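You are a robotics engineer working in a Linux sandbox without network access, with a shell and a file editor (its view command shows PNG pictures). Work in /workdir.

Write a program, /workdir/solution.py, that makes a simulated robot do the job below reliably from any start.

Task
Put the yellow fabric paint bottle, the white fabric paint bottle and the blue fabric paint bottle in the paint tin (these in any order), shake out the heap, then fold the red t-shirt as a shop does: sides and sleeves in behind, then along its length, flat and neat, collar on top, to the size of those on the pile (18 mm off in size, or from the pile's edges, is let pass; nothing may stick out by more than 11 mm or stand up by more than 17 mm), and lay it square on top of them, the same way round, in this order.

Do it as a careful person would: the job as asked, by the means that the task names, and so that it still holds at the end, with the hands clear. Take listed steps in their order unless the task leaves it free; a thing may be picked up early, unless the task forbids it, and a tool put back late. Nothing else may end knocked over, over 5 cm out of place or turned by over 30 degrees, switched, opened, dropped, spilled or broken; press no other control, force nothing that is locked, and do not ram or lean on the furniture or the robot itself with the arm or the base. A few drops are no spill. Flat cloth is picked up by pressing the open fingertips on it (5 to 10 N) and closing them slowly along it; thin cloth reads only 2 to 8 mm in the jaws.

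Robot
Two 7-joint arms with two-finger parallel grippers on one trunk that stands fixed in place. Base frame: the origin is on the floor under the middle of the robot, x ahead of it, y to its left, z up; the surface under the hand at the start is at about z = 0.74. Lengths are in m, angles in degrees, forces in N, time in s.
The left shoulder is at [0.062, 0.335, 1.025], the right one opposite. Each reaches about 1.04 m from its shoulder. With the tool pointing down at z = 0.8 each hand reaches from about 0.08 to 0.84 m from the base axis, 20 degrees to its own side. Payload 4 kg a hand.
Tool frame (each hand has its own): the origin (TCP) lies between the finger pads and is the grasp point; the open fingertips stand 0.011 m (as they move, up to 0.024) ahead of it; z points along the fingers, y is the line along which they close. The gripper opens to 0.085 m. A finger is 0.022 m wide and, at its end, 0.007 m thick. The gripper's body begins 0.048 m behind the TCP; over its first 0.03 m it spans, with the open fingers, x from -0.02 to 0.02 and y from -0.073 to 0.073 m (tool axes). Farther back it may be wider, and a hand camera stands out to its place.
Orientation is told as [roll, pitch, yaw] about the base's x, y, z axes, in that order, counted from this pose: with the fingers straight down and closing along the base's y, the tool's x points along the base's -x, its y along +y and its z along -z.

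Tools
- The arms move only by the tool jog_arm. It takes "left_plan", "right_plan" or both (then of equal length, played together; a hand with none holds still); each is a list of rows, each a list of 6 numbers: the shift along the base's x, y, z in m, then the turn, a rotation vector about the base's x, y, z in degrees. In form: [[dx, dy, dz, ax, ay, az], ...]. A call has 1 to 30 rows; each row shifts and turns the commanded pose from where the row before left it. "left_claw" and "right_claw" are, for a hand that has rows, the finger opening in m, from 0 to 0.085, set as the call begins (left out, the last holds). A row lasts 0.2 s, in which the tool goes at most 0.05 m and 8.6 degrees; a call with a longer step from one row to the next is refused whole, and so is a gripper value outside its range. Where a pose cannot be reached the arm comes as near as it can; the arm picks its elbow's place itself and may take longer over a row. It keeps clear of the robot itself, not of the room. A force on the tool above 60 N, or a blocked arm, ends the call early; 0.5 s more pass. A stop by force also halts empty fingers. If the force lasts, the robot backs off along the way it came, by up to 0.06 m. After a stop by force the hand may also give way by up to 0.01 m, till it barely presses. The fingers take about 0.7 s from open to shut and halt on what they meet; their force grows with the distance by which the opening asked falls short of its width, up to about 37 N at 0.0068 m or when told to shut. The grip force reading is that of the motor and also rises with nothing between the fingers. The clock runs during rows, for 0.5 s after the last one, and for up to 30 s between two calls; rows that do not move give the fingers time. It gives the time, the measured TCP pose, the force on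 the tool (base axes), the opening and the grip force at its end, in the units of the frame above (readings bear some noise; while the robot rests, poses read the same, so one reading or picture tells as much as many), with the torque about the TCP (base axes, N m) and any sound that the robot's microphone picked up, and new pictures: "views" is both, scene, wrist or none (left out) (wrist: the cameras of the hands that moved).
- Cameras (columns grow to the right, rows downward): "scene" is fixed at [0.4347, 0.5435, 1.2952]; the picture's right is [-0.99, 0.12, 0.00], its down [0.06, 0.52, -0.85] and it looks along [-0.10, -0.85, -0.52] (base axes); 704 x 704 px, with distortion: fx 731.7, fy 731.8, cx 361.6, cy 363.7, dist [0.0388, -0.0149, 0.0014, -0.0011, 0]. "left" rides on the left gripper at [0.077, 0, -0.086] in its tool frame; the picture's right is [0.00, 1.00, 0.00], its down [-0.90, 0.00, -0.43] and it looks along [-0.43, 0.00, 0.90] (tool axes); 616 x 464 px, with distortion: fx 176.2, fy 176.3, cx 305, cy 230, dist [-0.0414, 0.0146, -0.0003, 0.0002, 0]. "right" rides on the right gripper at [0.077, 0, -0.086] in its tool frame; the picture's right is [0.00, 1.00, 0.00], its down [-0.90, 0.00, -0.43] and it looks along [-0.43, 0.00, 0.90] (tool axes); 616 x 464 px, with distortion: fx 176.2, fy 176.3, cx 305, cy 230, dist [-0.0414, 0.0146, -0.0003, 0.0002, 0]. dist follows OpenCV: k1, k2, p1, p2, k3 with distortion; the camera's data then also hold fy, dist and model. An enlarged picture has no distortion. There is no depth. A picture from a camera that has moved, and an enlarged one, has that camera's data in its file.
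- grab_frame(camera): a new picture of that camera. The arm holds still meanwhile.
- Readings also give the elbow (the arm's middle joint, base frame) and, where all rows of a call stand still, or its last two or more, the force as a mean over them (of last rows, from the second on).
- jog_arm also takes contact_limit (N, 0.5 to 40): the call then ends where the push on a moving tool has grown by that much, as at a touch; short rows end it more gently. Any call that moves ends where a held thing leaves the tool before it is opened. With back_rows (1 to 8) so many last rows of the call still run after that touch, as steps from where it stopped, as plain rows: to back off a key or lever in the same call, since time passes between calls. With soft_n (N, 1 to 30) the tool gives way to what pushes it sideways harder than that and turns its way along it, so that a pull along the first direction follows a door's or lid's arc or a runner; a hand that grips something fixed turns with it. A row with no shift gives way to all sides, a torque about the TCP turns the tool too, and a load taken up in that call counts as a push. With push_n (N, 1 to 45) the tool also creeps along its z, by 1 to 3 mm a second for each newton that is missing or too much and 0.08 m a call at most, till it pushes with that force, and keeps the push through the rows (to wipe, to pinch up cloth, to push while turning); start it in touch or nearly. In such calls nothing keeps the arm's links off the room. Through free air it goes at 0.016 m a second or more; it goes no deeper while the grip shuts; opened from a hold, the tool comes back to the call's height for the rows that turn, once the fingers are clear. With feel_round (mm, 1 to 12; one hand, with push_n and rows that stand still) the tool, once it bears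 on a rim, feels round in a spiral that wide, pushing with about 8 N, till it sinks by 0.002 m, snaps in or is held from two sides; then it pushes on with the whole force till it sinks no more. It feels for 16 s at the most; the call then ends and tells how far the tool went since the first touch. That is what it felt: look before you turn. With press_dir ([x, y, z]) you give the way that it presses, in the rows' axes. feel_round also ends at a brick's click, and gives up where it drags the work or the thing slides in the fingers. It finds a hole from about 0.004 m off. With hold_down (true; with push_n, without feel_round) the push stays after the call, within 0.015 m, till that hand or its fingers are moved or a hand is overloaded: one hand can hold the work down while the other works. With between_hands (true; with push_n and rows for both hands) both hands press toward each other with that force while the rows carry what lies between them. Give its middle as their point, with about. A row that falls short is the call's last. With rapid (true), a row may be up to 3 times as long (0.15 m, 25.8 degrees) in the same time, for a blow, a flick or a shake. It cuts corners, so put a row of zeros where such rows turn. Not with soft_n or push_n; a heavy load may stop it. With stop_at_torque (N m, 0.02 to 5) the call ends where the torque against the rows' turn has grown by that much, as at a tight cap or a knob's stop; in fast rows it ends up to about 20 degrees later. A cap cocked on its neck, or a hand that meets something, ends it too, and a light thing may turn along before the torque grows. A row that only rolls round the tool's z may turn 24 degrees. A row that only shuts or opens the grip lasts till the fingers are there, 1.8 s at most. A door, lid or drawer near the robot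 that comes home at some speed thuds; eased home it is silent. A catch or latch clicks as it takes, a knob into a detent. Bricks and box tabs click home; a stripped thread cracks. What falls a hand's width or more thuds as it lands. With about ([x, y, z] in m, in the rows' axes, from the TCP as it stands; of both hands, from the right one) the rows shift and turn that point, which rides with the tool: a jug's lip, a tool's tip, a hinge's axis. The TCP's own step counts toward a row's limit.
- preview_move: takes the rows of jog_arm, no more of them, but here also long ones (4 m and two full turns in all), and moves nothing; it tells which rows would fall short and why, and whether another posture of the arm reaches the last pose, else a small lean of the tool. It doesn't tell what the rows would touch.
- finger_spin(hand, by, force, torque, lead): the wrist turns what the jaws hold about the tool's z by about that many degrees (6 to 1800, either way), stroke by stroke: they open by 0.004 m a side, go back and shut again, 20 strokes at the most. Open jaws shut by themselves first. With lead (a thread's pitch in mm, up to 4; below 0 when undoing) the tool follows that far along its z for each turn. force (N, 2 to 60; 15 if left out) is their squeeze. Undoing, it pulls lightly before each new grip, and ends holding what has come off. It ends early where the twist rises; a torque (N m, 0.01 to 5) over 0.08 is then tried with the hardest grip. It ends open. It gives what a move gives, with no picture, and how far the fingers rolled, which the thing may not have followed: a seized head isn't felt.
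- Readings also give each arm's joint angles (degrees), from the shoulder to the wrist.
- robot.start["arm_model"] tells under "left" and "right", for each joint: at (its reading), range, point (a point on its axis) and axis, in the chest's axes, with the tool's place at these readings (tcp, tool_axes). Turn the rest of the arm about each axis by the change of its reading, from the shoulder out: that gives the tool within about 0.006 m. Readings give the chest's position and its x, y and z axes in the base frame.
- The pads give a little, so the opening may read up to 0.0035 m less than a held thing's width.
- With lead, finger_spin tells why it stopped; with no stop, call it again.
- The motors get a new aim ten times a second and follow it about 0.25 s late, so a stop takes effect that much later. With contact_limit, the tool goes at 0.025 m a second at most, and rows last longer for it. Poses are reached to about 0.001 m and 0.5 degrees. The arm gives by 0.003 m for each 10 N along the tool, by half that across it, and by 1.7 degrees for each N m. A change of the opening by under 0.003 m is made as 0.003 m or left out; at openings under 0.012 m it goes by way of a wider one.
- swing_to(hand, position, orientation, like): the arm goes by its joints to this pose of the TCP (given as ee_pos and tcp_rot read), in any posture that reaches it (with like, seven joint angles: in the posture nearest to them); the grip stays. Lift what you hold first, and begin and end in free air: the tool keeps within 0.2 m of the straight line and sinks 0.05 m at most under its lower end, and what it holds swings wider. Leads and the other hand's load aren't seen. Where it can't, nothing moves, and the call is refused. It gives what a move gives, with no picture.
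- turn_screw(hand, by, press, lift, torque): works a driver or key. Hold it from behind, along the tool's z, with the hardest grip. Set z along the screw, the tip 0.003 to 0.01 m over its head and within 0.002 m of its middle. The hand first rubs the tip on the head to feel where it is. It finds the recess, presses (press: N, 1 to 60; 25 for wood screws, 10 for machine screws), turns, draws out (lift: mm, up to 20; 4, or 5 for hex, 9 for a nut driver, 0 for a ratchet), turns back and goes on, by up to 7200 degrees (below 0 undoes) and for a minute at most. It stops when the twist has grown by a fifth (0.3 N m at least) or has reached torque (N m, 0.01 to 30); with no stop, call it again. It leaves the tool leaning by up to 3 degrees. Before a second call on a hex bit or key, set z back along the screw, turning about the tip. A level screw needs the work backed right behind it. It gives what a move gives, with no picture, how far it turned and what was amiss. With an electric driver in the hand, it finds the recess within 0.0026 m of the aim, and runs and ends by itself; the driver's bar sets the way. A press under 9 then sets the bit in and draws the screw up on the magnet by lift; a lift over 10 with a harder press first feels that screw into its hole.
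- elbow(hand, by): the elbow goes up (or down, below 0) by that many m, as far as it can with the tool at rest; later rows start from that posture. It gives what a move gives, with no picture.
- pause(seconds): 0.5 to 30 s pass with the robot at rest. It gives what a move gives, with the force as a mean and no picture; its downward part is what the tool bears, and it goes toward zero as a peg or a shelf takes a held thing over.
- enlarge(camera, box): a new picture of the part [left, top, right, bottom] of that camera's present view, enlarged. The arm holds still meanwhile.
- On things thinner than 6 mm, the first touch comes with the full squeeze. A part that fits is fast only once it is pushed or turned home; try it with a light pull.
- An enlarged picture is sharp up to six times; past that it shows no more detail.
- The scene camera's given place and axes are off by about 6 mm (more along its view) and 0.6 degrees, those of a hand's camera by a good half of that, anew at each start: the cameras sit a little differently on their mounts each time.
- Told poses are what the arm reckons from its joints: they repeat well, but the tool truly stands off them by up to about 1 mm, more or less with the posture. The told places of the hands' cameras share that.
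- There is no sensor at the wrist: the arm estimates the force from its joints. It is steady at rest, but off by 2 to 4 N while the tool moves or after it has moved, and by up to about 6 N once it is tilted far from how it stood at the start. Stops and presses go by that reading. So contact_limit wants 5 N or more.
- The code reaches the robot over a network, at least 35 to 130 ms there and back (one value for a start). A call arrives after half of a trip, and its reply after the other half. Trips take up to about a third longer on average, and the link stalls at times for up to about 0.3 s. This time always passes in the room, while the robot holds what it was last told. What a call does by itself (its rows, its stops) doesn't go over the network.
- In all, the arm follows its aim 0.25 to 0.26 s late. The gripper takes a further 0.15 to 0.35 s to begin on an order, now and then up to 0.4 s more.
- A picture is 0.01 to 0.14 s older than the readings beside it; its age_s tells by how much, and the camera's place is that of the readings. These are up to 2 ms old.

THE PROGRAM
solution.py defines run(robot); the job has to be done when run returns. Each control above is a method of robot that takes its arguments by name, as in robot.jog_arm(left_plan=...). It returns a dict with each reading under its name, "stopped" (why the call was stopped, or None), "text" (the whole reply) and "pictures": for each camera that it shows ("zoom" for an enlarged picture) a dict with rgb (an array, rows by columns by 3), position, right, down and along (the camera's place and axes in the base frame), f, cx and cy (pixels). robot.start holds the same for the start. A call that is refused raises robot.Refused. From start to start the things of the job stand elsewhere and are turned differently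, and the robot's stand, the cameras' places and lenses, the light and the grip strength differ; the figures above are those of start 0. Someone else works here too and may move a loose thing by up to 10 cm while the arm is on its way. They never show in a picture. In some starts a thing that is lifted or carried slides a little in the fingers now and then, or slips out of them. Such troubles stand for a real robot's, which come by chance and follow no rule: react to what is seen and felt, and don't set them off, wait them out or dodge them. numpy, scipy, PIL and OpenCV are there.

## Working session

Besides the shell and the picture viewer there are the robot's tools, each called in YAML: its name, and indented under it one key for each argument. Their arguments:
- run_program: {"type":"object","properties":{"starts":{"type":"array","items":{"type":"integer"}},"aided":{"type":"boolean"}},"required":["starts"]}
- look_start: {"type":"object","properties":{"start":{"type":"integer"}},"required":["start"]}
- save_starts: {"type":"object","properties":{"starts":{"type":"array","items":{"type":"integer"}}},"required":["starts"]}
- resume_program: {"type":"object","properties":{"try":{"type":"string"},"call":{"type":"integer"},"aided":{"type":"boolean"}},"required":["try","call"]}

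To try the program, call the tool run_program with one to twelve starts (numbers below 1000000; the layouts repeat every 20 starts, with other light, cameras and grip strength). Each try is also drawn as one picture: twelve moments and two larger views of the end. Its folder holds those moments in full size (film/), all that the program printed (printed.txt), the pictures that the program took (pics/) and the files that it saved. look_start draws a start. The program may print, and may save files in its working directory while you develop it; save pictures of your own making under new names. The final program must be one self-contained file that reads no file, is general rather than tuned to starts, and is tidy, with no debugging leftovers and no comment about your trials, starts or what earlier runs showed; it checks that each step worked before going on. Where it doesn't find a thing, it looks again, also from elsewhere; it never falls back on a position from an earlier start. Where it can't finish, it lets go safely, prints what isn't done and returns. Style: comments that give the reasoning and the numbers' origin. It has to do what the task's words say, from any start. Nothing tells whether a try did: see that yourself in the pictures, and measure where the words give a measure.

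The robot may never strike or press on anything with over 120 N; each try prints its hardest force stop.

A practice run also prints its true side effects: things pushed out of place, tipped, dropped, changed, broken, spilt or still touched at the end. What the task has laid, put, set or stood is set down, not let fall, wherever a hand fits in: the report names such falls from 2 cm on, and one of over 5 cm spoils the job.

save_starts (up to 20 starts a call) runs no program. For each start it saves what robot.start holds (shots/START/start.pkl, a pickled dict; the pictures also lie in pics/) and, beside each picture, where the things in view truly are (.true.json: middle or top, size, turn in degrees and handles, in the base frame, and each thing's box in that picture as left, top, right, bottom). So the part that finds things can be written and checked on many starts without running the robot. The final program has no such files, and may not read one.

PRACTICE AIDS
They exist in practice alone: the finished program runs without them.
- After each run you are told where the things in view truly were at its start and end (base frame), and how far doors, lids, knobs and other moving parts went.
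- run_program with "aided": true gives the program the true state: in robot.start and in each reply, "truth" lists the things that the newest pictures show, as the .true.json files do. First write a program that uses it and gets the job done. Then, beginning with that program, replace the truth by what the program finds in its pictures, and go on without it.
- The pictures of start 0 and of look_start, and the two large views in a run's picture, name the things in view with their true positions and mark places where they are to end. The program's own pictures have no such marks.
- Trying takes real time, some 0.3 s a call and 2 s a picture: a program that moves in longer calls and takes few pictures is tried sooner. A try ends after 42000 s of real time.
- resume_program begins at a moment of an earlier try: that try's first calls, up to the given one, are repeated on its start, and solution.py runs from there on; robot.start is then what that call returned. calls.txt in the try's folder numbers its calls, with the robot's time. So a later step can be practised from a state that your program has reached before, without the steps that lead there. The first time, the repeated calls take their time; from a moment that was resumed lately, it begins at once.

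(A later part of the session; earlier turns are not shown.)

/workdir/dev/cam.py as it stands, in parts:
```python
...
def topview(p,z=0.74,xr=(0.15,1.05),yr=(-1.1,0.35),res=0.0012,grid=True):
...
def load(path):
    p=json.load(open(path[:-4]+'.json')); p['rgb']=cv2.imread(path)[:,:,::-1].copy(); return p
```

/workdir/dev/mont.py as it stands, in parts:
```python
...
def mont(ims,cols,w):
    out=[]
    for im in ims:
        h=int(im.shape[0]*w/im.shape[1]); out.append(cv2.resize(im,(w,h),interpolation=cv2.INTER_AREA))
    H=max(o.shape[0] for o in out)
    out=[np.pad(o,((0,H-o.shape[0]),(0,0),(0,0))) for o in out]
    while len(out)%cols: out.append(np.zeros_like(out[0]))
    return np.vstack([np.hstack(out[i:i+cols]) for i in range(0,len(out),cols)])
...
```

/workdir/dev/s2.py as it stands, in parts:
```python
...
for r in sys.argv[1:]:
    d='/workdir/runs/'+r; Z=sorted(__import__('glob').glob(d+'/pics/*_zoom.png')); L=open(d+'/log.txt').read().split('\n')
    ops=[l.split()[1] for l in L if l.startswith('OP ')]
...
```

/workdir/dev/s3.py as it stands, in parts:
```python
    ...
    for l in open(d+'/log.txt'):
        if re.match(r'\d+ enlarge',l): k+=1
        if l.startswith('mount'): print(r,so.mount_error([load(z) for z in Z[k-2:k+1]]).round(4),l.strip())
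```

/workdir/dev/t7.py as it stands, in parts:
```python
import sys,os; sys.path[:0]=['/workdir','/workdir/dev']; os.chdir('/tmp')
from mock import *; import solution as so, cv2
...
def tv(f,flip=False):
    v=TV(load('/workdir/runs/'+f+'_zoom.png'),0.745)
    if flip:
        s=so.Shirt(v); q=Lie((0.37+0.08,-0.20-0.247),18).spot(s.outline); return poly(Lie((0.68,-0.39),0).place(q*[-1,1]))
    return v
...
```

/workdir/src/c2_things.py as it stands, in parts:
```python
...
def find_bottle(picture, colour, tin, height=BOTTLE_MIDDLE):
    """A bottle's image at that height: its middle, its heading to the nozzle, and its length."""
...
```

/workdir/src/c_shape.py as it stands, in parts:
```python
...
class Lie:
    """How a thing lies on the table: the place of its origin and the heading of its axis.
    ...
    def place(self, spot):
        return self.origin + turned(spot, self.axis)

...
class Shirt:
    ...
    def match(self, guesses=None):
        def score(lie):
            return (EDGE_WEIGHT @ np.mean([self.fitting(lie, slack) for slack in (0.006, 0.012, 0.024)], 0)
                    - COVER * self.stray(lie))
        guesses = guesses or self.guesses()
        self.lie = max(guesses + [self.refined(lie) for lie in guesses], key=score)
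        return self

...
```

```bash
cd /workdir; for s in 60 64 67 62 75 71; do echo == $s; grep -A9 "^STRIP" runs/015_start$s/log.txt | grep -v "shirt \[" | sed 's/\[\[.*\]\]//' | cut -c1-220 | head -22; done
```

```text
== 60
STRIP [ 0.275 -0.376] 11.4  0.47670393992420695 {'left': ([0.44719693, 0.07998709]), 'right': ([ 0.45527301, -0.07997358])}
183 jog_a t=363.4 real=5937 {'left_claw': 0.05, 'right_claw': 0.05}  | l [0.695, -0.197, 0.771] F[-2.2, 1.5, -0.9] w0.0501 | r [0.739, -0.37, 0.77] F[-0.9, 0.1, 0.7] w0.0501
184 jog_a t=364.6 real=5967 {'push_n': 7, 'views': 'wrist'}  | l [0.697, -0.202, 0.768] F[-2.8, 2.1, 2.5] w0.0501 | r [0.738, -0.369, 0.766] F[-1.1, -0.1, 5.5] w0.0501
185 jog_a t=366.5 real=6027 {'push_n': 7, 'left_claw': 0, 'right_claw': 0, 'views': 'wrist'}  | l [0.697, -0.204, 0.77] F[-3.5, 3.6, 6.3] w0.0031 | r [0.739, -0.368, 0.769] F[-1.6, 0.1, 6.6] w0.0031
186 jog_a t=370.1 real=6140 {'views': 'scene'}  | l [0.428, -0.251, 0.902] F[-0.4, 0.5, -0.1] w0.0031 | r [0.467, -0.425, 0.906] F[0.2, 0.7, -0.2] w0.0028
187 enlarge right
== 64
STRIP [ 0.275 -0.371] 16.5  0.4718474157511418 {'left': ([0.44541495, 0.08017692]), 'right': ([ 0.44692487, -0.08519587])}
200 jog_a t=396.4 real=6389 {'left_claw': 0.05, 'right_claw': 0.05}  | l [0.676, -0.156, 0.771] F[-0.4, -0.1, 1.0] w0.05 | r [0.729, -0.33, 0.77] F[0.0, -0.1, -1.3] w0.0503
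201 jog_a t=397.5 real=6426 {'push_n': 7, 'views': 'wrist'}  | l [0.677, -0.158, 0.768] F[-0.5, 1.1, 2.8] w0.0503 | r [0.729, -0.328, 0.766] F[-2.1, -1.3, 4.6] w0.0507
202 jog_a t=403.1 real=6657 {'push_n': 7, 'left_claw': 0, 'right_claw': 0, 'views': 'wrist'}  | l [0.677, -0.16, 0.77] F[-2.3, 0.9, 6.9] w0.002 | r [0.73, -0.328, 0.769] F[-2.0, 0.1, 7.2] w0.0048
203 jog_a t=406.1 real=6797 {'views': 'scene'}  | l [0.416, -0.234, 0.905] F[2.2, 1.0, 0.1] w0.002 | r [0.463, -0.409, 0.906] F[-2.1, 0.4, -1.1] w0.0041
204 enlarge right
== 67
STRIP [ 0.29  -0.376] 19.9  0.47465258971511154 {'left': ([0.44464649, 0.0835074 ]), 'right': ([ 0.45208499, -0.08113592])}
246 jog_a t=520.4 real=9318 {'left_claw': 0.05, 'right_claw': 0.05}  | l [0.676, -0.136, 0.771] F[1.9, 0.5, 1.5] w0.0503 | r [0.743, -0.302, 0.771] F[-2.9, -0.5, -1.4] w0.0503
247 jog_a t=521.6 real=9342 {'push_n': 7, 'views': 'wrist'}  | l [0.677, -0.138, 0.767] F[0.6, -1.5, 3.2] w0.0503 | r [0.744, -0.302, 0.766] F[-3.0, 0.1, 7.5] w0.0507
248 jog_a t=523.4 real=9384 {'push_n': 7, 'left_claw': 0, 'right_claw': 0, 'views': 'wrist'}  | l [0.677, -0.14, 0.769] F[1.2, -1.0, 7.6] w0.0033 | r [0.744, -0.301, 0.769] F[-3.7, 1.7, 7.4] w0.0019
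249 jog_a t=527.0 real=9468 {'views': 'scene'}  | l [0.42, -0.228, 0.906] F[2.3, -1.7, -0.3] w0.003 | r [0.484, -0.398, 0.904] F[-2.1, 0.1, 0.1] w0.0015
250 enlarge right
== 62
STRIP [ 0.284 -0.39 ] 17.3  0.4728397042710637 {'left': ([0.45050187, 0.07893025]), 'right': ([ 0.44969375, -0.0802613 ])}
197 jog_a t=413.8 real=6190 {'left_claw': 0.04, 'right_claw': 0.04}  | l [0.688, -0.17, 0.771] F[-0.9, -1.8, 0.1] w0.0395 | r [0.739, -0.336, 0.771] F[0.7, -0.1, -0.2] w0.0403
198 jog_a t=415.0 real=6217 {'push_n': 7, 'views': 'wrist'}  | l [0.69, -0.174, 0.767] F[-1.7, 0.0, 4.3] w0.04 | r [0.739, -0.336, 0.767] F[0.6, -1.2, 4.8] w0.0408
199 jog_a t=416.7 real=6261 {'push_n': 7, 'left_claw': 0, 'right_claw': 0, 'views': 'wrist'}  | l [0.69, -0.176, 0.769] F[-2.6, 0.1, 6.6] w0.0031 | r [0.74, -0.336, 0.768] F[-0.1, 0.5, 6.8] w0.0
SLIPPED
200 jog_a t=420.0 real=6348 {'left_claw': 0.06, 'right_claw': 0.06, 'views': 'wrist'}  | l [0.69, -0.177, 0.77] F[-0.6, -1.0, -1.6] w0.0601 | r [0.739, -0.336, 0.768] F[1.2, 0.5, -0.9] w0.0601
--
STRIP [ 0.29  -0.389] 17.1  0.47562865885453326 {'left': ([0.45012589, 0.07817009]), 'right': ([ 0.45178263, -0.07986944])}
204 jog_a t=429.1 real=6427 {'left_claw': 0.04, 'right_claw': 0.04}  | l [0.695, -0.171, 0.772] F[-2.2, -1.0, 0.6] w0.04 | r [0.747, -0.335, 0.77] F[0.1, 1.1, -1.0] w0.0403
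205 jog_a t=430.3 real=6462 {'push_n': 7, 'views': 'wrist'}  | l [0.697, -0.175, 0.768] F[-1.7, 0.3, 4.6] w0.0403 | r [0.747, -0.335, 0.767] F[-0.4, -0.8, 4.8] w0.0408
206 jog_a t=431.7 real=6508 {'push_n': 7, 'left_claw': 0, 'right_claw': 0, 'views': 'wrist'}  | l [0.697, -0.177, 0.769] F[-2.7, -1.2, 7.6] w0.0029 | r [0.747, -0.335, 0.768] F[-2.3, 0.5, 7.6] w0.0
SLIPPED
207 jog_a t=435.1 real=6645 {'left_claw': 0.06, 'right_claw': 0.06, 'views': 'wrist'}  | l [0.696, -0.178, 0.768] F[0.3, -1.1, 0.5] w0.0595 | r [0.746, -0.335, 0.768] F[0.3, 1.6, -0.5] w0.0601
--
STRIP [ 0.299 -0.386] 16.9  0.47519727011311785 {'left': ([0.44868116, 0.07897783]), 'right': ([ 0.45140079, -0.07892306])}
211 jog_a t=444.0 real=6743 {'left_claw': 0.04, 'right_claw': 0.04}  | l [0.702, -0.17, 0.772] F[-1.3, -0.3, -0.1] w0.0403 | r [0.753, -0.332, 0.768] F[0.1, 0.2, 0.4] w0.04
212 jog_a t=445.3 real=6794 {'push_n': 7, 'views': 'wrist'}  | l [0.704, -0.174, 0.768] F[-1.7, 1.0, 4.2] w0.0408 | r [0.754, -0.332, 0.766] F[-0.2, 0.2, 7.0] w0.0403
213 jog_a t=446.9 real=6859 {'push_n': 7, 'left_claw': 0, 'right_claw': 0, 'views': 'wrist'}  | l [0.704, -0.176, 0.77] F[-3.6, -1.1, 7.3] w0.0031 | r [0.754, -0.332, 0.768] F[0.5, -0.7, 6.0] w0.0
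SLIPPED
214 jog_a t=450.3 real=6989 {'left_claw': 0.06, 'right_claw': 0.06, 'views': 'wrist'}  | l [0.704, -0.176, 0.768] F[-1.2, -0.4, 1.1] w0.0595 | r [0.754, -0.332, 0.768] F[1.2, 0.5, 1.0] w0.0601
== 75
STRIP [ 0.288 -0.36 ] 13.7  0.4724191773798383 {'left': ([0.44918483, 0.08118048]), 'right': ([ 0.45047317, -0.08097203])}
189 jog_a t=383.3 real=5644 {'left_claw': 0.04, 'right_claw': 0.04}  | l [0.703, -0.162, 0.771] F[0.3, -1.4, 1.2] w0.04 | r [0.746, -0.335, 0.771] F[1.2, 1.5, -2.0] w0.0403
190 jog_a t=384.5 real=5672 {'push_n': 7, 'views': 'wrist'}  | l [0.704, -0.166, 0.769] F[0.3, 0.4, 5.0] w0.04 | r [0.747, -0.334, 0.766] F[-2.7, 0.3, 6.0] w0.0408
191 jog_a t=386.1 real=5718 {'push_n': 7, 'left_claw': 0, 'right_claw': 0, 'views': 'wrist'}  | l [0.704, -0.168, 0.77] F[-1.2, 0.5, 7.5] w0.0031 | r [0.747, -0.333, 0.768] F[-2.0, 0.2, 7.0] w0.0
SLIPPED
192 jog_a t=389.6 real=5798 {'left_claw': 0.06, 'right_claw': 0.06, 'views': 'wrist'}  | l [0.704, -0.167, 0.77] F[0.7, -0.5, 0.3] w0.0603 | r [0.746, -0.334, 0.768] F[0.9, 1.8, -2.4] w0.0608
193 jog_a t=391.2 real=5821   | l [0.699, -0.153, 0.803] F[0.8, -0.7, 0.4] w0.0603 | r [0.745, -0.337, 0.803] F[0.8, 0.2, -3.1] w0.0608
--
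STRIP [ 0.292 -0.371] 14.9  0.48362660691531656 {'left': ([0.45759731, 0.08035642]), 'right': ([ 0.46263912, -0.08035721])}
196 jog_a t=397.9 real=5865 {'left_claw': 0.04, 'right_claw': 0.04}  | l [0.71, -0.165, 0.77] F[1.7, 0.3, 1.2] w0.0403 | r [0.759, -0.33, 0.77] F[0.8, 1.7, -1.6] w0.04
197 jog_a t=399.1 real=5891 {'push_n': 7, 'views': 'wrist'}  | l [0.712, -0.167, 0.769] F[1.0, 2.2, 5.4] w0.0403 | r [0.761, -0.33, 0.766] F[1.1, 2.1, 6.6] w0.04
198 jog_a t=400.8 real=5935 {'push_n': 7, 'left_claw': 0, 'right_claw': 0, 'views': 'wrist'}  | l [0.711, -0.169, 0.77] F[-0.3, 0.2, 6.5] w0.0029 | r [0.761, -0.331, 0.767] F[-0.7, 1.8, 6.0] w0.0
SLIPPED
199 jog_a t=404.1 real=6022 {'left_claw': 0.06, 'right_claw': 0.06, 'views': 'wrist'}  | l [0.711, -0.168, 0.771] F[0.4, 0.0, -0.1] w0.0603 | r [0.76, -0.331, 0.767] F[2.3, 2.3, -1.2] w0.0608
--
STRIP [ 0.297 -0.371] 14.6  0.48809412275833025 {'left': ([0.45953846, 0.08070383]), 'right': ([ 0.46478591, -0.08101917])}
203 jog_a t=412.9 real=6086 {'left_claw': 0.04, 'right_claw': 0.04}  | l [0.718, -0.164, 0.77] F[0.8, -0.5, 1.7] w0.0403 | r [0.767, -0.33, 0.77] F[1.2, -0.1, -2.0] w0.0403
204 jog_a t=414.1 real=6114 {'push_n': 7, 'views': 'wrist'}  | l [0.72, -0.167, 0.769] F[0.1, 0.6, 5.3] w0.0408 | r [0.768, -0.33, 0.766] F[-2.2, 2.5, 4.5] w0.0408
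205 jog_a t=415.8 real=6154 {'push_n': 7, 'left_claw': 0, 'right_claw': 0, 'views': 'wrist'}  | l [0.719, -0.169, 0.77] F[-1.0, 0.2, 6.4] w0.0021 | r [0.768, -0.331, 0.767] F[-1.8, 2.2, 7.6] w0.0
SLIPPED
206 jog_a t=419.1 real=6228 {'left_claw': 0.06, 'right_claw': 0.06, 'views': 'wrist'}  | l [0.719, -0.169, 0.771] F[-0.1, -0.7, 0.3] w0.0601 | r [0.768, -0.332, 0.767] F[0.9, 1.3, -3.3] w0.0595
207 jog_a t=420.7 real=6248   | l [0.714, -0.153, 0.803] F[-0.4, -1.3, 0.2] w0.0601 | r [0.765, -0.328, 0.803] F[1.5, 1.9, -1.9] w0.0595
== 71
STRIP [ 0.28  -0.377] 16.1  0.47310273169849293 {'left': ([0.44816608, 0.07622341]), 'right': ([ 0.45534707, -0.08144444])}
275 jog_a t=541.3 real=7280 {'left_claw': 0.04, 'right_claw': 0.04}  | l [0.686, -0.169, 0.771] F[-0.9, -1.6, -1.5] w0.04 | r [0.742, -0.333, 0.772] F[1.8, 0.4, 2.2] w0.0407
276 jog_a t=542.5 real=7313 {'push_n': 7, 'views': 'wrist'}  | l [0.688, -0.174, 0.768] F[-1.3, -0.1, 4.7] w0.04 | r [0.741, -0.332, 0.768] F[1.7, -0.5, 2.8] w0.0407
277 jog_a t=544.1 real=7374 {'push_n': 7, 'left_claw': 0, 'right_claw': 0, 'views': 'wrist'}  | l [0.688, -0.176, 0.769] F[-3.8, -0.8, 6.9] w0.0028 | r [0.741, -0.332, 0.769] F[0.0, -0.7, 6.0] w0.0
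SLIPPED
278 jog_a t=547.3 real=7458 {'left_claw': 0.06, 'right_claw': 0.06, 'views': 'wrist'}  | l [0.688, -0.176, 0.768] F[-1.2, -2.9, -0.2] w0.0605 | r [0.74, -0.332, 0.767] F[1.9, -2.0, -0.6] w0.0605
--
STRIP [ 0.287 -0.384] 16.9  0.47150434719599754 {'left': ([0.44300447, 0.07318203]), 'right': ([ 0.45443091, -0.08338656])}
282 jog_a t=554.6 real=7514 {'left_claw': 0.04, 'right_claw': 0.04}  | l [0.686, -0.174, 0.772] F[-0.9, -1.6, -1.9] w0.0405 | r [0.747, -0.335, 0.769] F[1.7, 0.7, 0.1] w0.0405
283 jog_a t=555.8 real=7544 {'push_n': 7, 'views': 'wrist'}  | l [0.689, -0.179, 0.768] F[-0.7, 2.9, 4.6] w0.0405 | r [0.747, -0.334, 0.767] F[-0.7, -0.3, 5.5] w0.0407
284 jog_a t=557.5 real=7591 {'push_n': 7, 'left_claw': 0, 'right_claw': 0, 'views': 'wrist'}  | l [0.688, -0.181, 0.769] F[-3.0, 0.1, 7.5] w0.0032 | r [0.748, -0.334, 0.769] F[-0.4, -0.5, 7.9] w0.0007
SLIPPED
285 jog_a t=561.0 real=7674 {'left_claw': 0.06, 'right_claw': 0.06, 'views': 'wrist'}  | l [0.688, -0.181, 0.768] F[-1.9, -0.2, 0.2] w0.06 | r [0.748, -0.335, 0.77] F[0.2, 0.5, 1.5] w0.06
--
STRIP [ 0.293 -0.39 ] 17.6  0.47648006027413925 {'left': ([0.44944818, 0.0723678 ]), 'right': ([ 0.45732189, -0.08297434])}
289 jog_a t=569.6 real=7729 {'left_claw': 0.04, 'right_claw': 0.04}  | l [0.696, -0.174, 0.772] F[-1.5, -2.2, -2.2] w0.0405 | r [0.754, -0.333, 0.769] F[1.8, 0.0, 1.1] w0.0405
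290 jog_a t=570.8 real=7753 {'push_n': 7, 'views': 'wrist'}  | l [0.699, -0.18, 0.767] F[-1.1, -0.3, 4.3] w0.0405 | r [0.754, -0.333, 0.768] F[1.6, 0.5, 4.2] w0.0407
291 jog_a t=572.2 real=7789 {'push_n': 7, 'left_claw': 0, 'right_claw': 0, 'views': 'wrist'}  | l [0.698, -0.181, 0.768] F[-2.4, -1.1, 6.5] w0.0028 | r [0.755, -0.333, 0.769] F[-1.8, -1.0, 7.1] w0.0016
292 jog_a t=575.8 real=7876 {'views': 'scene'}  | l [0.436, -0.254, 0.902] F[-1.1, -0.7, -1.4] w0.0028 | r [0.492, -0.419, 0.906] F[2.4, -0.6, 2.1] w0.0016
293 enlarge right
```

```bash
cd /workdir; cat > dev/b9.py <<'E'
import sys,re,glob; sys.path[:0]=['/workdir','/workdir/dev']
from cam import *; from mont import mont; import solution as so
ims=[]
for r in sys.argv[2:]:
    d='/workdir/runs/'+r; Z=sorted(glob.glob(d+'/pics/*_zoom.png')); k=-1; tin=None
    for l in open(d+'/log.txt'):
        if re.match(r'\d+ enlarge',l): k+=1
        if l.startswith('locate') and 'None' not in l:
            n=list(map(float,re.findall(r'-?\d+\.?\d*',l))); tin=so.Lie(n[:2],n[2])
        if l.startswith('bottle ') and 'None' not in l:
            n=list(map(float,re.findall(r'-?\d+\.?\d*',l)))
            if n[3]<0.05: continue
            p=load(Z[k]); c=l.split()[1]; b,L=so.find_bottle(p,c,tin,0.758); x,y=b.origin; h=0.08; W=360
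            im=topview(p,0.758,(x-h,x+h),(y-h,y+h),2*h/W,False); px=lambda q:(int((y+h-q[1])/(2*h)*W),int((x+h-q[0])/(2*h)*W))
            cv2.arrowedLine(im,px(b.origin),px(b.place([0.06,0])),(0,0,255),1); cv2.putText(im,f'{r} {Z[k][-12:-9]} {b.axis:.0f} {L:.3f}',(3,14),0,0.5,(0,255,255),1); ims.append(im)
cv2.imwrite(sys.argv[1],mont(ims,5,360),[1,88])
E
python3 dev/b9.py v/a.jpg 015_start71 012_start25 012_start33 012_start36 013_start28; grep -n "SLIPPED\|left the tool" runs/01[2-5]_start*/log.txt | cut -c1-130 | grep -v "015_start\(62\|75\)"; awk '/^pile/{exit} {print}' runs/015_start71/log.txt | grep -E "^(locate|bottle|again|SLIP|tin|The)" | tail -14
```

```text
runs/012_start25/log.txt:164:137 jog_a t=220.3 real=605  stopped in row 4 (left hand): the held thing left the tool; the commanded
runs/012_start25/log.txt:165:SLIPPED
runs/012_start36/log.txt:115:93 jog_a t=155.8 real=392  stopped in row 4 (left hand): the held thing left the tool; the commanded 
runs/012_start36/log.txt:116:SLIPPED
runs/013_start47/log.txt:240:SLIPPED
runs/013_start47/log.txt:250:SLIPPED
runs/013_start47/log.txt:260:SLIPPED
runs/015_start71/log.txt:18:12 jog_a t=30.2 real=65  stopped in row 4 (left hand): the held thing left the tool; the commanded pos
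runs/015_start71/log.txt:19:SLIPPED
runs/015_start71/log.txt:114:92 jog_a t=173.9 real=670  stopped in row 4 (left hand): the held thing left the tool; the commanded 
runs/015_start71/log.txt:115:SLIPPED
runs/015_start71/log.txt:127:SLIPPED
runs/015_start71/log.txt:434:SLIPPED
runs/015_start71/log.txt:449:SLIPPED
locate white (([ 0.363, -0.011]), 114, ([ 0.431, -0.139]))
bottle white (([ 0.428, -0.148]), -63) 0.068
SLIPPED
locate yellow (([ 0.363, -0.011]), 114, ([0.491, 0.045]))
bottle yellow (([0.492, 0.046]), 0) 0.03
again [0.493 0.046]
tin [ 0.363 -0.011] 114 (([ 0.361, -0.011]), 114)
locate yellow (([ 0.363, -0.011]), 114, ([0.349, 0.026]))
locate blue (([ 0.363, -0.011]), 114, ([0.583, 0.025]))
bottle blue (([0.585, 0.027]), 90) 0.028
again [0.585 0.026]
tin [ 0.363 -0.011] 114 (([ 0.361, -0.013]), 116)
locate blue (([ 0.363, -0.011]), 114, ([ 0.383, -0.048]))
The bottles are not all in the tin: not seen in it: white.
```

View /workdir/v/a.jpg

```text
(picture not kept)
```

```bash
cd /workdir; grep -l "def topple" dev/*.py src_013/* 2>/dev/null; grep -h -A16 "def topple" dev/w5.py dev/w6.py 2>/dev/null | head -50; sed -n 1,60p dev/mock.py | cut -c1-220; python3 - <<'E'
import pickle,glob
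s=pickle.load(open(sorted(glob.glob('/workdir/shots/*/start.pkl'))[0],'rb')); print(s['arm_model']['left']['range'])
E
```

```text
dev/w6.py
dev/x1.py
def topple(arms,colour,yaw):
    tin,b=locate_bottle(arms,colour); p=b.origin
    take_bottle(arms,p,BOTTLE_LOW,yaw); q=np.array(V['drop'])
    arms.move({'left':[stop(q,0.86,yaw,55*way(yaw)),stop(q,0.772,yaw,55*way(yaw))]}); arms.grip({'left':0.07}); arms.move({'left':[arms.here('left',0.12)]},claws={'left':0.085})
def after(arms,home):
    if not V.get('pat') or time.time()-SPY[0].t0>8000: return
    for spot in([0.085,0.07],[0.085,-0.07],[-0.085,-0.07],[-0.085,0.07]):
        p=home.place(spot); arms.move({'right':[stop(p,0.86,90),stop(p,0.82,90)]},claws={'right':0.04})
        arms.jog({'right':[STILL]*6},push_n=V['pat']); arms.move({'right':[arms.here('right',0.06)]},views='scene')
    stereo(arms,'patted',home.origin,0.19)
VARIANTS={21:dict(low=1,ramp=0.05,pat=8),
 47:dict(shift=0.13,drift=0.10,order=-1,ramp=0.09,tw=0.05),
 22:dict(order=1,cw=0.05,ci=0.012,ramp=0.13,tw=0.03,pat=20),
 26:dict(shift=0.13,order=1,cw=0.045,ci=0.015,rise=0.10,ramp=0.05,tw=0.06,pat=8),
 28:dict(low=1,order=-1,cw=0.07,ci=0.025,rise=0.11,ramp=0.07,tw=0.04,topple=('yellow',-110),drop=(0.70,0.05)),
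 31:dict(shift=0.13,drift=0.10,order=1,cw=0.06,ci=0.02,rise=0.18,ramp=0.035,tw=0.05,pat=15)}
"""Kinematic stand-in for the robot: joint limits, capsule clearances, sim-time count."""
import numpy as np,pickle,copy,sys,json,glob
sys.path.insert(0,'/workdir/dev')
from kin import *
class Refused(Exception): pass
def segd(a,b,c,d):
    t=np.linspace(0,1,12)[:,None]; P=a+(b-a)*t; v=d-c
    s=np.clip((P-c)@v/max(v@v,1e-9),0,1)[:,None]; return np.linalg.norm(P-c-s*v,axis=1).min()
def caps(arm,q):
    t,R,P,A=arm.fk(q); L=lambda *v:t+R@np.array(v)
    return {'col':(P[1]-[0,0,.28],P[1],.055),'upper':(P[1],P[3],.055),'fore':(P[3],P[5],.05),'wrist':(P[5],L(0,0,-.12),.048),
            'grip':(L(0,-.045,-.06),L(0,.045,-.06),.025),'cam':(L(.077,0,-.095),L(.06,0,-.17),.025),'box':(L(-.05,0,-.105),L(-.05,0,-.14),.02),'tip':(L(0,0,-.04),L(0,0,.01),.013)}
class Mock:
    Refused=Refused
    def __init__(s,start=0,verbose=True):
        s.start=pickle.load(open(f'/workdir/shots/{start}/start.pkl','rb')); s.pics=s.start['pictures']
        s.arm={h:Arm(s.start,h) for h in('left','right')}; s.q={h:a.at.copy() for h,a in s.arm.items()}
        s.w={h:.085 for h in s.arm}; s.t=0; s.n=0; s.truth=[]; s.verbose=verbose; s.issues=[]; s.hook=None
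    def reply(s,views=None,hands=()):
        o={'stopped':None,'text':'','clock':round(s.t,1),'pictures':{},'truth':s.truth,'chest position':[0,0,1.025]}
        for h,a in s.arm.items():
            t,R,P,A=a.fk(s.q[h]); o[h+'_ee_pos']=t.round(4).tolist(); o[h+'_tcp_rot']=to_rpy(R).round(1).tolist()
            o[h+'_force']=[0,0,0]; o[h+'_torque']=[0,0,0]; o[h+'_mean force']=[0,0,0]; o[h+'_width']=max(s.w[h],.005); o[h+'_grip_force']=0; o[h+'_joint angles']=np.degrees(s.q[h]).round(1).tolist(); o[h+'_elbow']=P[3].r
        for c in (['scene'] if views in('both','scene') else [])+(list(hands) if views in('both','wrist') else []): o['pictures'][c]=s.picture(c)
        return o
    def picture(s,c):
        p=dict(s.pics[c])
        if c!='scene':
            t,R=s.arm[c].fk(s.q[c])[:2]; p.update(position=t+R@[.077,0,-.086],right=R[:,1],down=R@[-.903,0,-.43],along=R@[-.43,0,.903])
        return p
    def clearance(s):
        C={h:caps(a,s.q[h]) for h,a in s.arm.items()}; best=(9,'')
        for n,(a,b,r) in C['left'].items():
            for m,(c,d,u) in C['right'].items(): best=min(best,(segd(a,b,c,d)-r-u,f'L{n}-R{m}'))
        for h in C:
            for n,(a,b,r) in C[h].items():
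                if n not in('col','tip'):
                    best=min(best,(min(a[2],b[2])-r-.74+.02,h+n+'-table'),(segd(a,b,np.array([0.02,0,.7]),np.array([0.02,0,1.7]))-r-.03,h+n+'-post'),(1.04-max(a[0],b[0])-r,h+n+'-wall'))
                if n in('wrist','grip','cam'): best=min(best,(segd(a,b,*C[h]['upper'][:2])-r-.055,h+n+'-upper'),(segd(a,b,*C[h]['col'][:2])-r-.055,h+n+'-col'))
        return best
    def jog_arm(s,left_plan=None,right_plan=None,left_claw=None,right_claw=None,views=None,rapid=False,**kw):
        s.n+=1; plans={h:p for h,p in(('left',left_plan),('right',right_plan)) if p is not None}
        N={len(p) for p in plans.values()}; assert len(N)==1 and 1<=max(N)<=30,N; N=max(N)
        k=3 if rapid else 1; assert not(rapid and kw.get('push_n'))
        for h,c in(('left',left_claw),('right',right_claw)):
            if c is not None: assert h in plans and 0<=c<=.085; s.w[h]=c
        cmd={h:list(s.arm[h].fk(s.q[h])[:2]) for h in plans}; worst=(9,''); err=0; vmax=0
        for i in range(N):
            for h,p in plans.items():
                r=np.array(p[i],float); assert np.linalg.norm(r[:3])<=.05*k+1e-9 and np.linalg.norm(r[3:])<=8.6*k+1e-9,r
                q0=s.q[h]
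                for _ in range(2*k):
                    cmd[h]=[cmd[h][0]+r[:3]/2/k,Rot.from_rotvec(r[3:]/2/k,degrees=True).as_matrix()@cmd[h][1]]
                    s.q[h],e=s.arm[h].ik(s.q[h],*cmd[h],it=12); err=max(err,e)
                vmax=max(vmax,np.degrees(abs(s.q[h]-q0)).max()*5)
            worst=min(worst,s.clearance())
            if s.hook: s.hook(s)
        s.t+=N*.2+.6+(1. if N==1 and (left_claw is not None or right_claw is not None) else 0)
        bad=err>.003 or worst[0]<.02
        if bad: s.issues.append((s.n,round(err,3),worst))
[[-175.0, 175.0], [-126.0, 126.0], [-175.0, 175.0], [2.0, 145.0], [-175.0, 175.0], [-117.0, 117.0], [-175.0, 175.0]]
```

View /workdir/runs/015_start71/film.png

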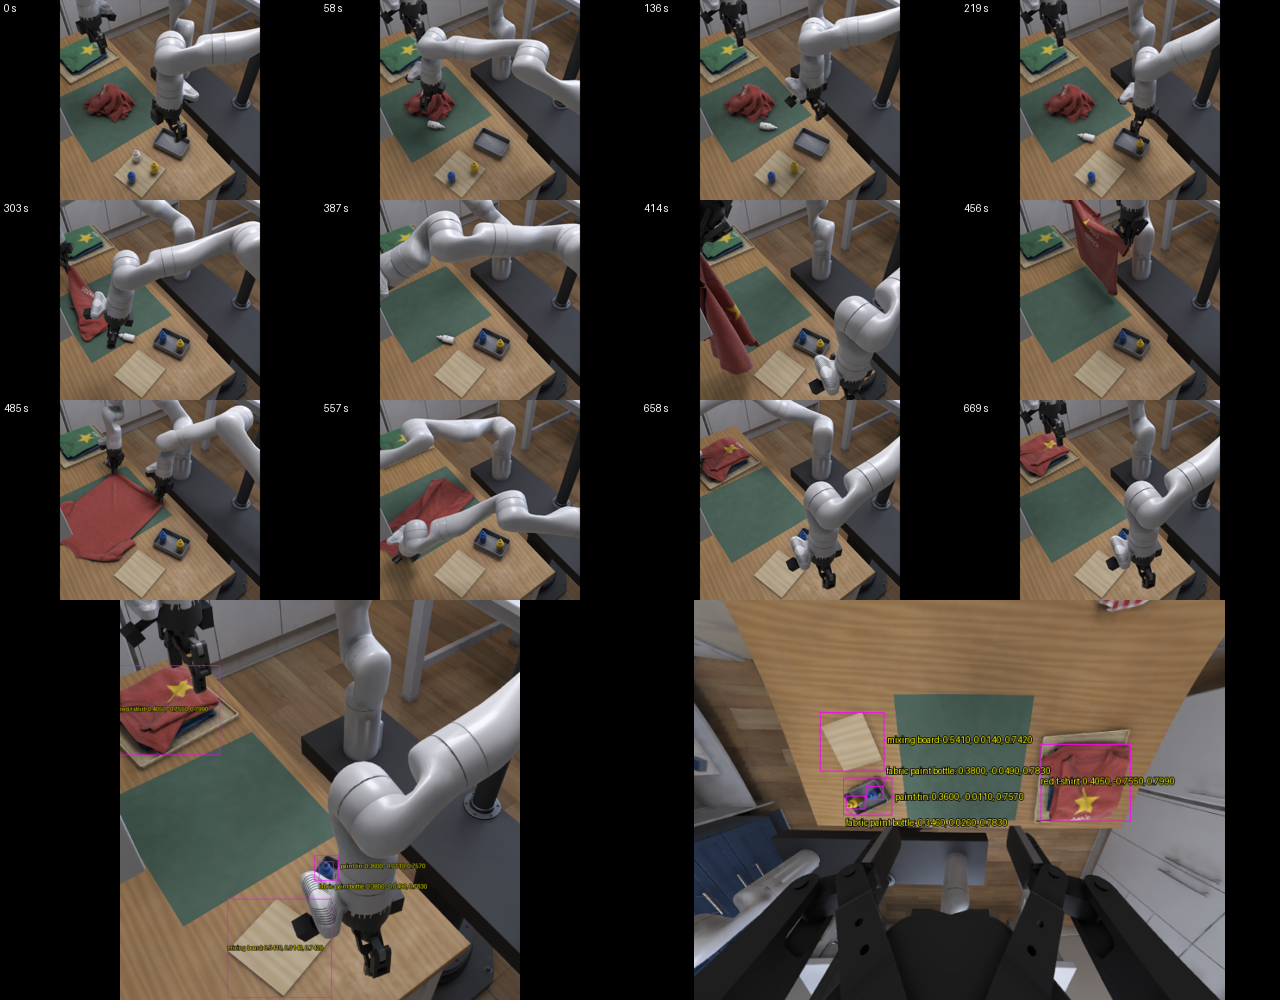

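```bash
cd /workdir; ls; wc -l src/*; cat mk.sh; cat dev/w8.py; cat src/a_head.py src/b_view.py
```

```text
dev
mk.sh
pics
runs
shots
solution.py
src
src_013
src_014
start0
v
   33 src/a_head.py
  118 src/b_view.py
  165 src/c2_things.py
  148 src/c_shape.py
  158 src/d_move.py
  241 src/e_table.py
  263 src/f_cloth.py
  313 src/g_fold.py
 1439 total
#!/bin/bash
cd /workdir; cat src/a_head.py src/b_view.py src/c_shape.py src/c2_things.py src/d_move.py src/e_table.py src/f_cloth.py src/g_fold.py dev/dbg.py "$@" > solution.py
VARIANTS={60:dict(lenient=1),
 62:dict(lenient=1,cw=0.04,ci=0.008),
 67:dict(lenient=1),
 64:dict(lenient=1),
 71:dict(lenient=1,cw=0.04,ci=0.008),
 75:dict(lenient=1,cw=0.04,ci=0.008)}
from contextlib import suppress

import cv2
import numpy as np
from scipy.ndimage import map_coordinates
from scipy.optimize import least_squares
from scipy.spatial.transform import Rotation, Slerp

TABLE = 0.74
BOTH = ("left", "right")


def unit(v):
    return np.asarray(v, float) / max(np.linalg.norm(v), 1e-9)


def heading(v):
    return float(np.degrees(np.arctan2(v[1], v[0])))


def way(angle):
    return np.array([np.cos(np.radians(angle)), np.sin(np.radians(angle))])


def turned(v, angle):
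    c, s = way(angle)
    return np.asarray(v, float) @ np.array([[c, s], [-s, c]])


def wrapped(angle, period=360.0):
    return (angle + period / 2) % period - period / 2


# ---------------------------------------------------------------- pictures

CELL = 0.002
ORIGIN = np.array([0.16, -1.02])
GRID = ORIGIN + CELL * np.stack(np.meshgrid(np.arange(440), np.arange(640), indexing="ij"), -1)


def on_table(places):
    """The table's near edge is at x = 0.225 and its left edge at y = 0.235."""
    return (places[..., 0] > 0.235) & (places[..., 1] < 0.22)


def project(picture, points):
    """Pixels of base-frame points; far outside the picture for points behind the lens."""
    rel = np.asarray(points, float) - picture["position"]
    depth = rel @ picture["along"]
    x, y = (rel @ picture[k] / np.maximum(depth, 1e-3) for k in ("right", "down"))
    r2 = x * x + y * y
    if picture.get("dist") is not None and len(picture["dist"]):
        k1, k2, p1, p2, k3 = picture["dist"]
        gain = 1 + k1 * r2 + k2 * r2 ** 2 + k3 * r2 ** 3
        x, y = (x * gain + 2 * p1 * x * y + p2 * (r2 + 2 * x * x),
                y * gain + p1 * (r2 + 2 * y * y) + 2 * p2 * x * y)
    pixels = np.stack([picture["cx"] + picture["f"] * x,
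                       picture["cy"] + (picture.get("fy") or picture["f"]) * y], -1)
    pixels[(depth < 1e-3) | (r2 > 6)] = -1e4
    return pixels


def top_view(picture, height):
    """The picture redrawn on GRID as if all in it lay at that height; black where unseen."""
    pixels = project(picture, np.dstack([GRID, np.full(GRID.shape[:2], height)]))
    return cv2.remap(np.ascontiguousarray(picture["rgb"]), pixels.astype(np.float32), None,
                     cv2.INTER_LINEAR)


def channels(rgb):
    return np.moveaxis(cv2.GaussianBlur(rgb.astype(np.float32), (3, 3), 0), -1, 0)


def is_red(rgb):
    """Red cloth has green about as low as blue; in wood, green lies midway to red."""
    r, g, b = channels(rgb)
    return (r > 1.45 * g + 4) & (g - b < 0.22 * (r - b)) & (r > 1.3 * b)


def is_print(rgb):
    """The star and the lettering: far more green than the red cloth has."""
    r, g, _ = channels(rgb)
    return g > 0.62 * r


def is_yellow(rgb):
    r, g, b = channels(rgb)
    return (g > 1.9 * b + 3) & (g > 0.7 * r)


def is_blue(rgb):
    r, g, b = channels(rgb)
    return (b > 1.7 * r + 3) & (b > 1.25 * g)


def is_grey(rgb):
    """Blue is about 1.05 of green in the tin and the white bottle, 0.86 in the pale board."""
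    r, g, b = channels(rgb)
    return (b > 0.96 * g) & (b > 0.9 * r) & (r > 0.8 * g) & (g > 8)


def is_green(rgb):
    """Red and blue add up to 1.4 times green in the pile's top shirt, 1.7 times in the mat."""
    r, g, b = channels(rgb)
    return (r + b < 1.56 * g) & (r < 0.85 * g)


def is_mat(rgb):
    r, g, b = channels(rgb)
    return (r < g) & (b < 1.03 * g) & on_table(GRID) & ~grown(opened(is_green(rgb), 4), 4)


def morphed(mask, operation, cells):
    return cv2.morphologyEx(mask.astype(np.uint8), operation, np.ones((2 * cells + 1, 2 * cells + 1))) > 0


def grown(mask, cells):
    return morphed(mask, cv2.MORPH_DILATE, cells)


def opened(mask, cells):
    return morphed(mask, cv2.MORPH_OPEN, cells)


def closed(mask, cells):
    return morphed(mask, cv2.MORPH_CLOSE, cells)


def largest_patch(mask):
    """The largest connected patch of a mask with its holes filled, and its outline in metres."""
    outlines = cv2.findContours(mask.astype(np.uint8), cv2.RETR_EXTERNAL, cv2.CHAIN_APPROX_NONE)[0]
    patch = np.zeros(mask.shape, np.uint8)
    if not outlines:
        return patch > 0, np.zeros((0, 2))
    outline = max(outlines, key=cv2.contourArea)
    cv2.drawContours(patch, [outline], -1, 1, -1)
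    return patch > 0, ORIGIN + CELL * outline[:, 0, ::-1]


def sample(field, points, origin=ORIGIN):
    cells = (np.asarray(points) - origin) / CELL
    return map_coordinates(field, np.moveaxis(cells, -1, 0).reshape(2, -1), order=1,
                           mode="nearest").reshape(cells.shape[:-1])


def signed_distance(mask):
    """Metres to the mask's edge, negative inside."""
    inside, outside = (cv2.distanceTransform(m.astype(np.uint8), cv2.DIST_L2, 5) for m in (mask, ~mask))
    return CELL * np.where(mask, 0.5 - inside, outside - 0.5)
```

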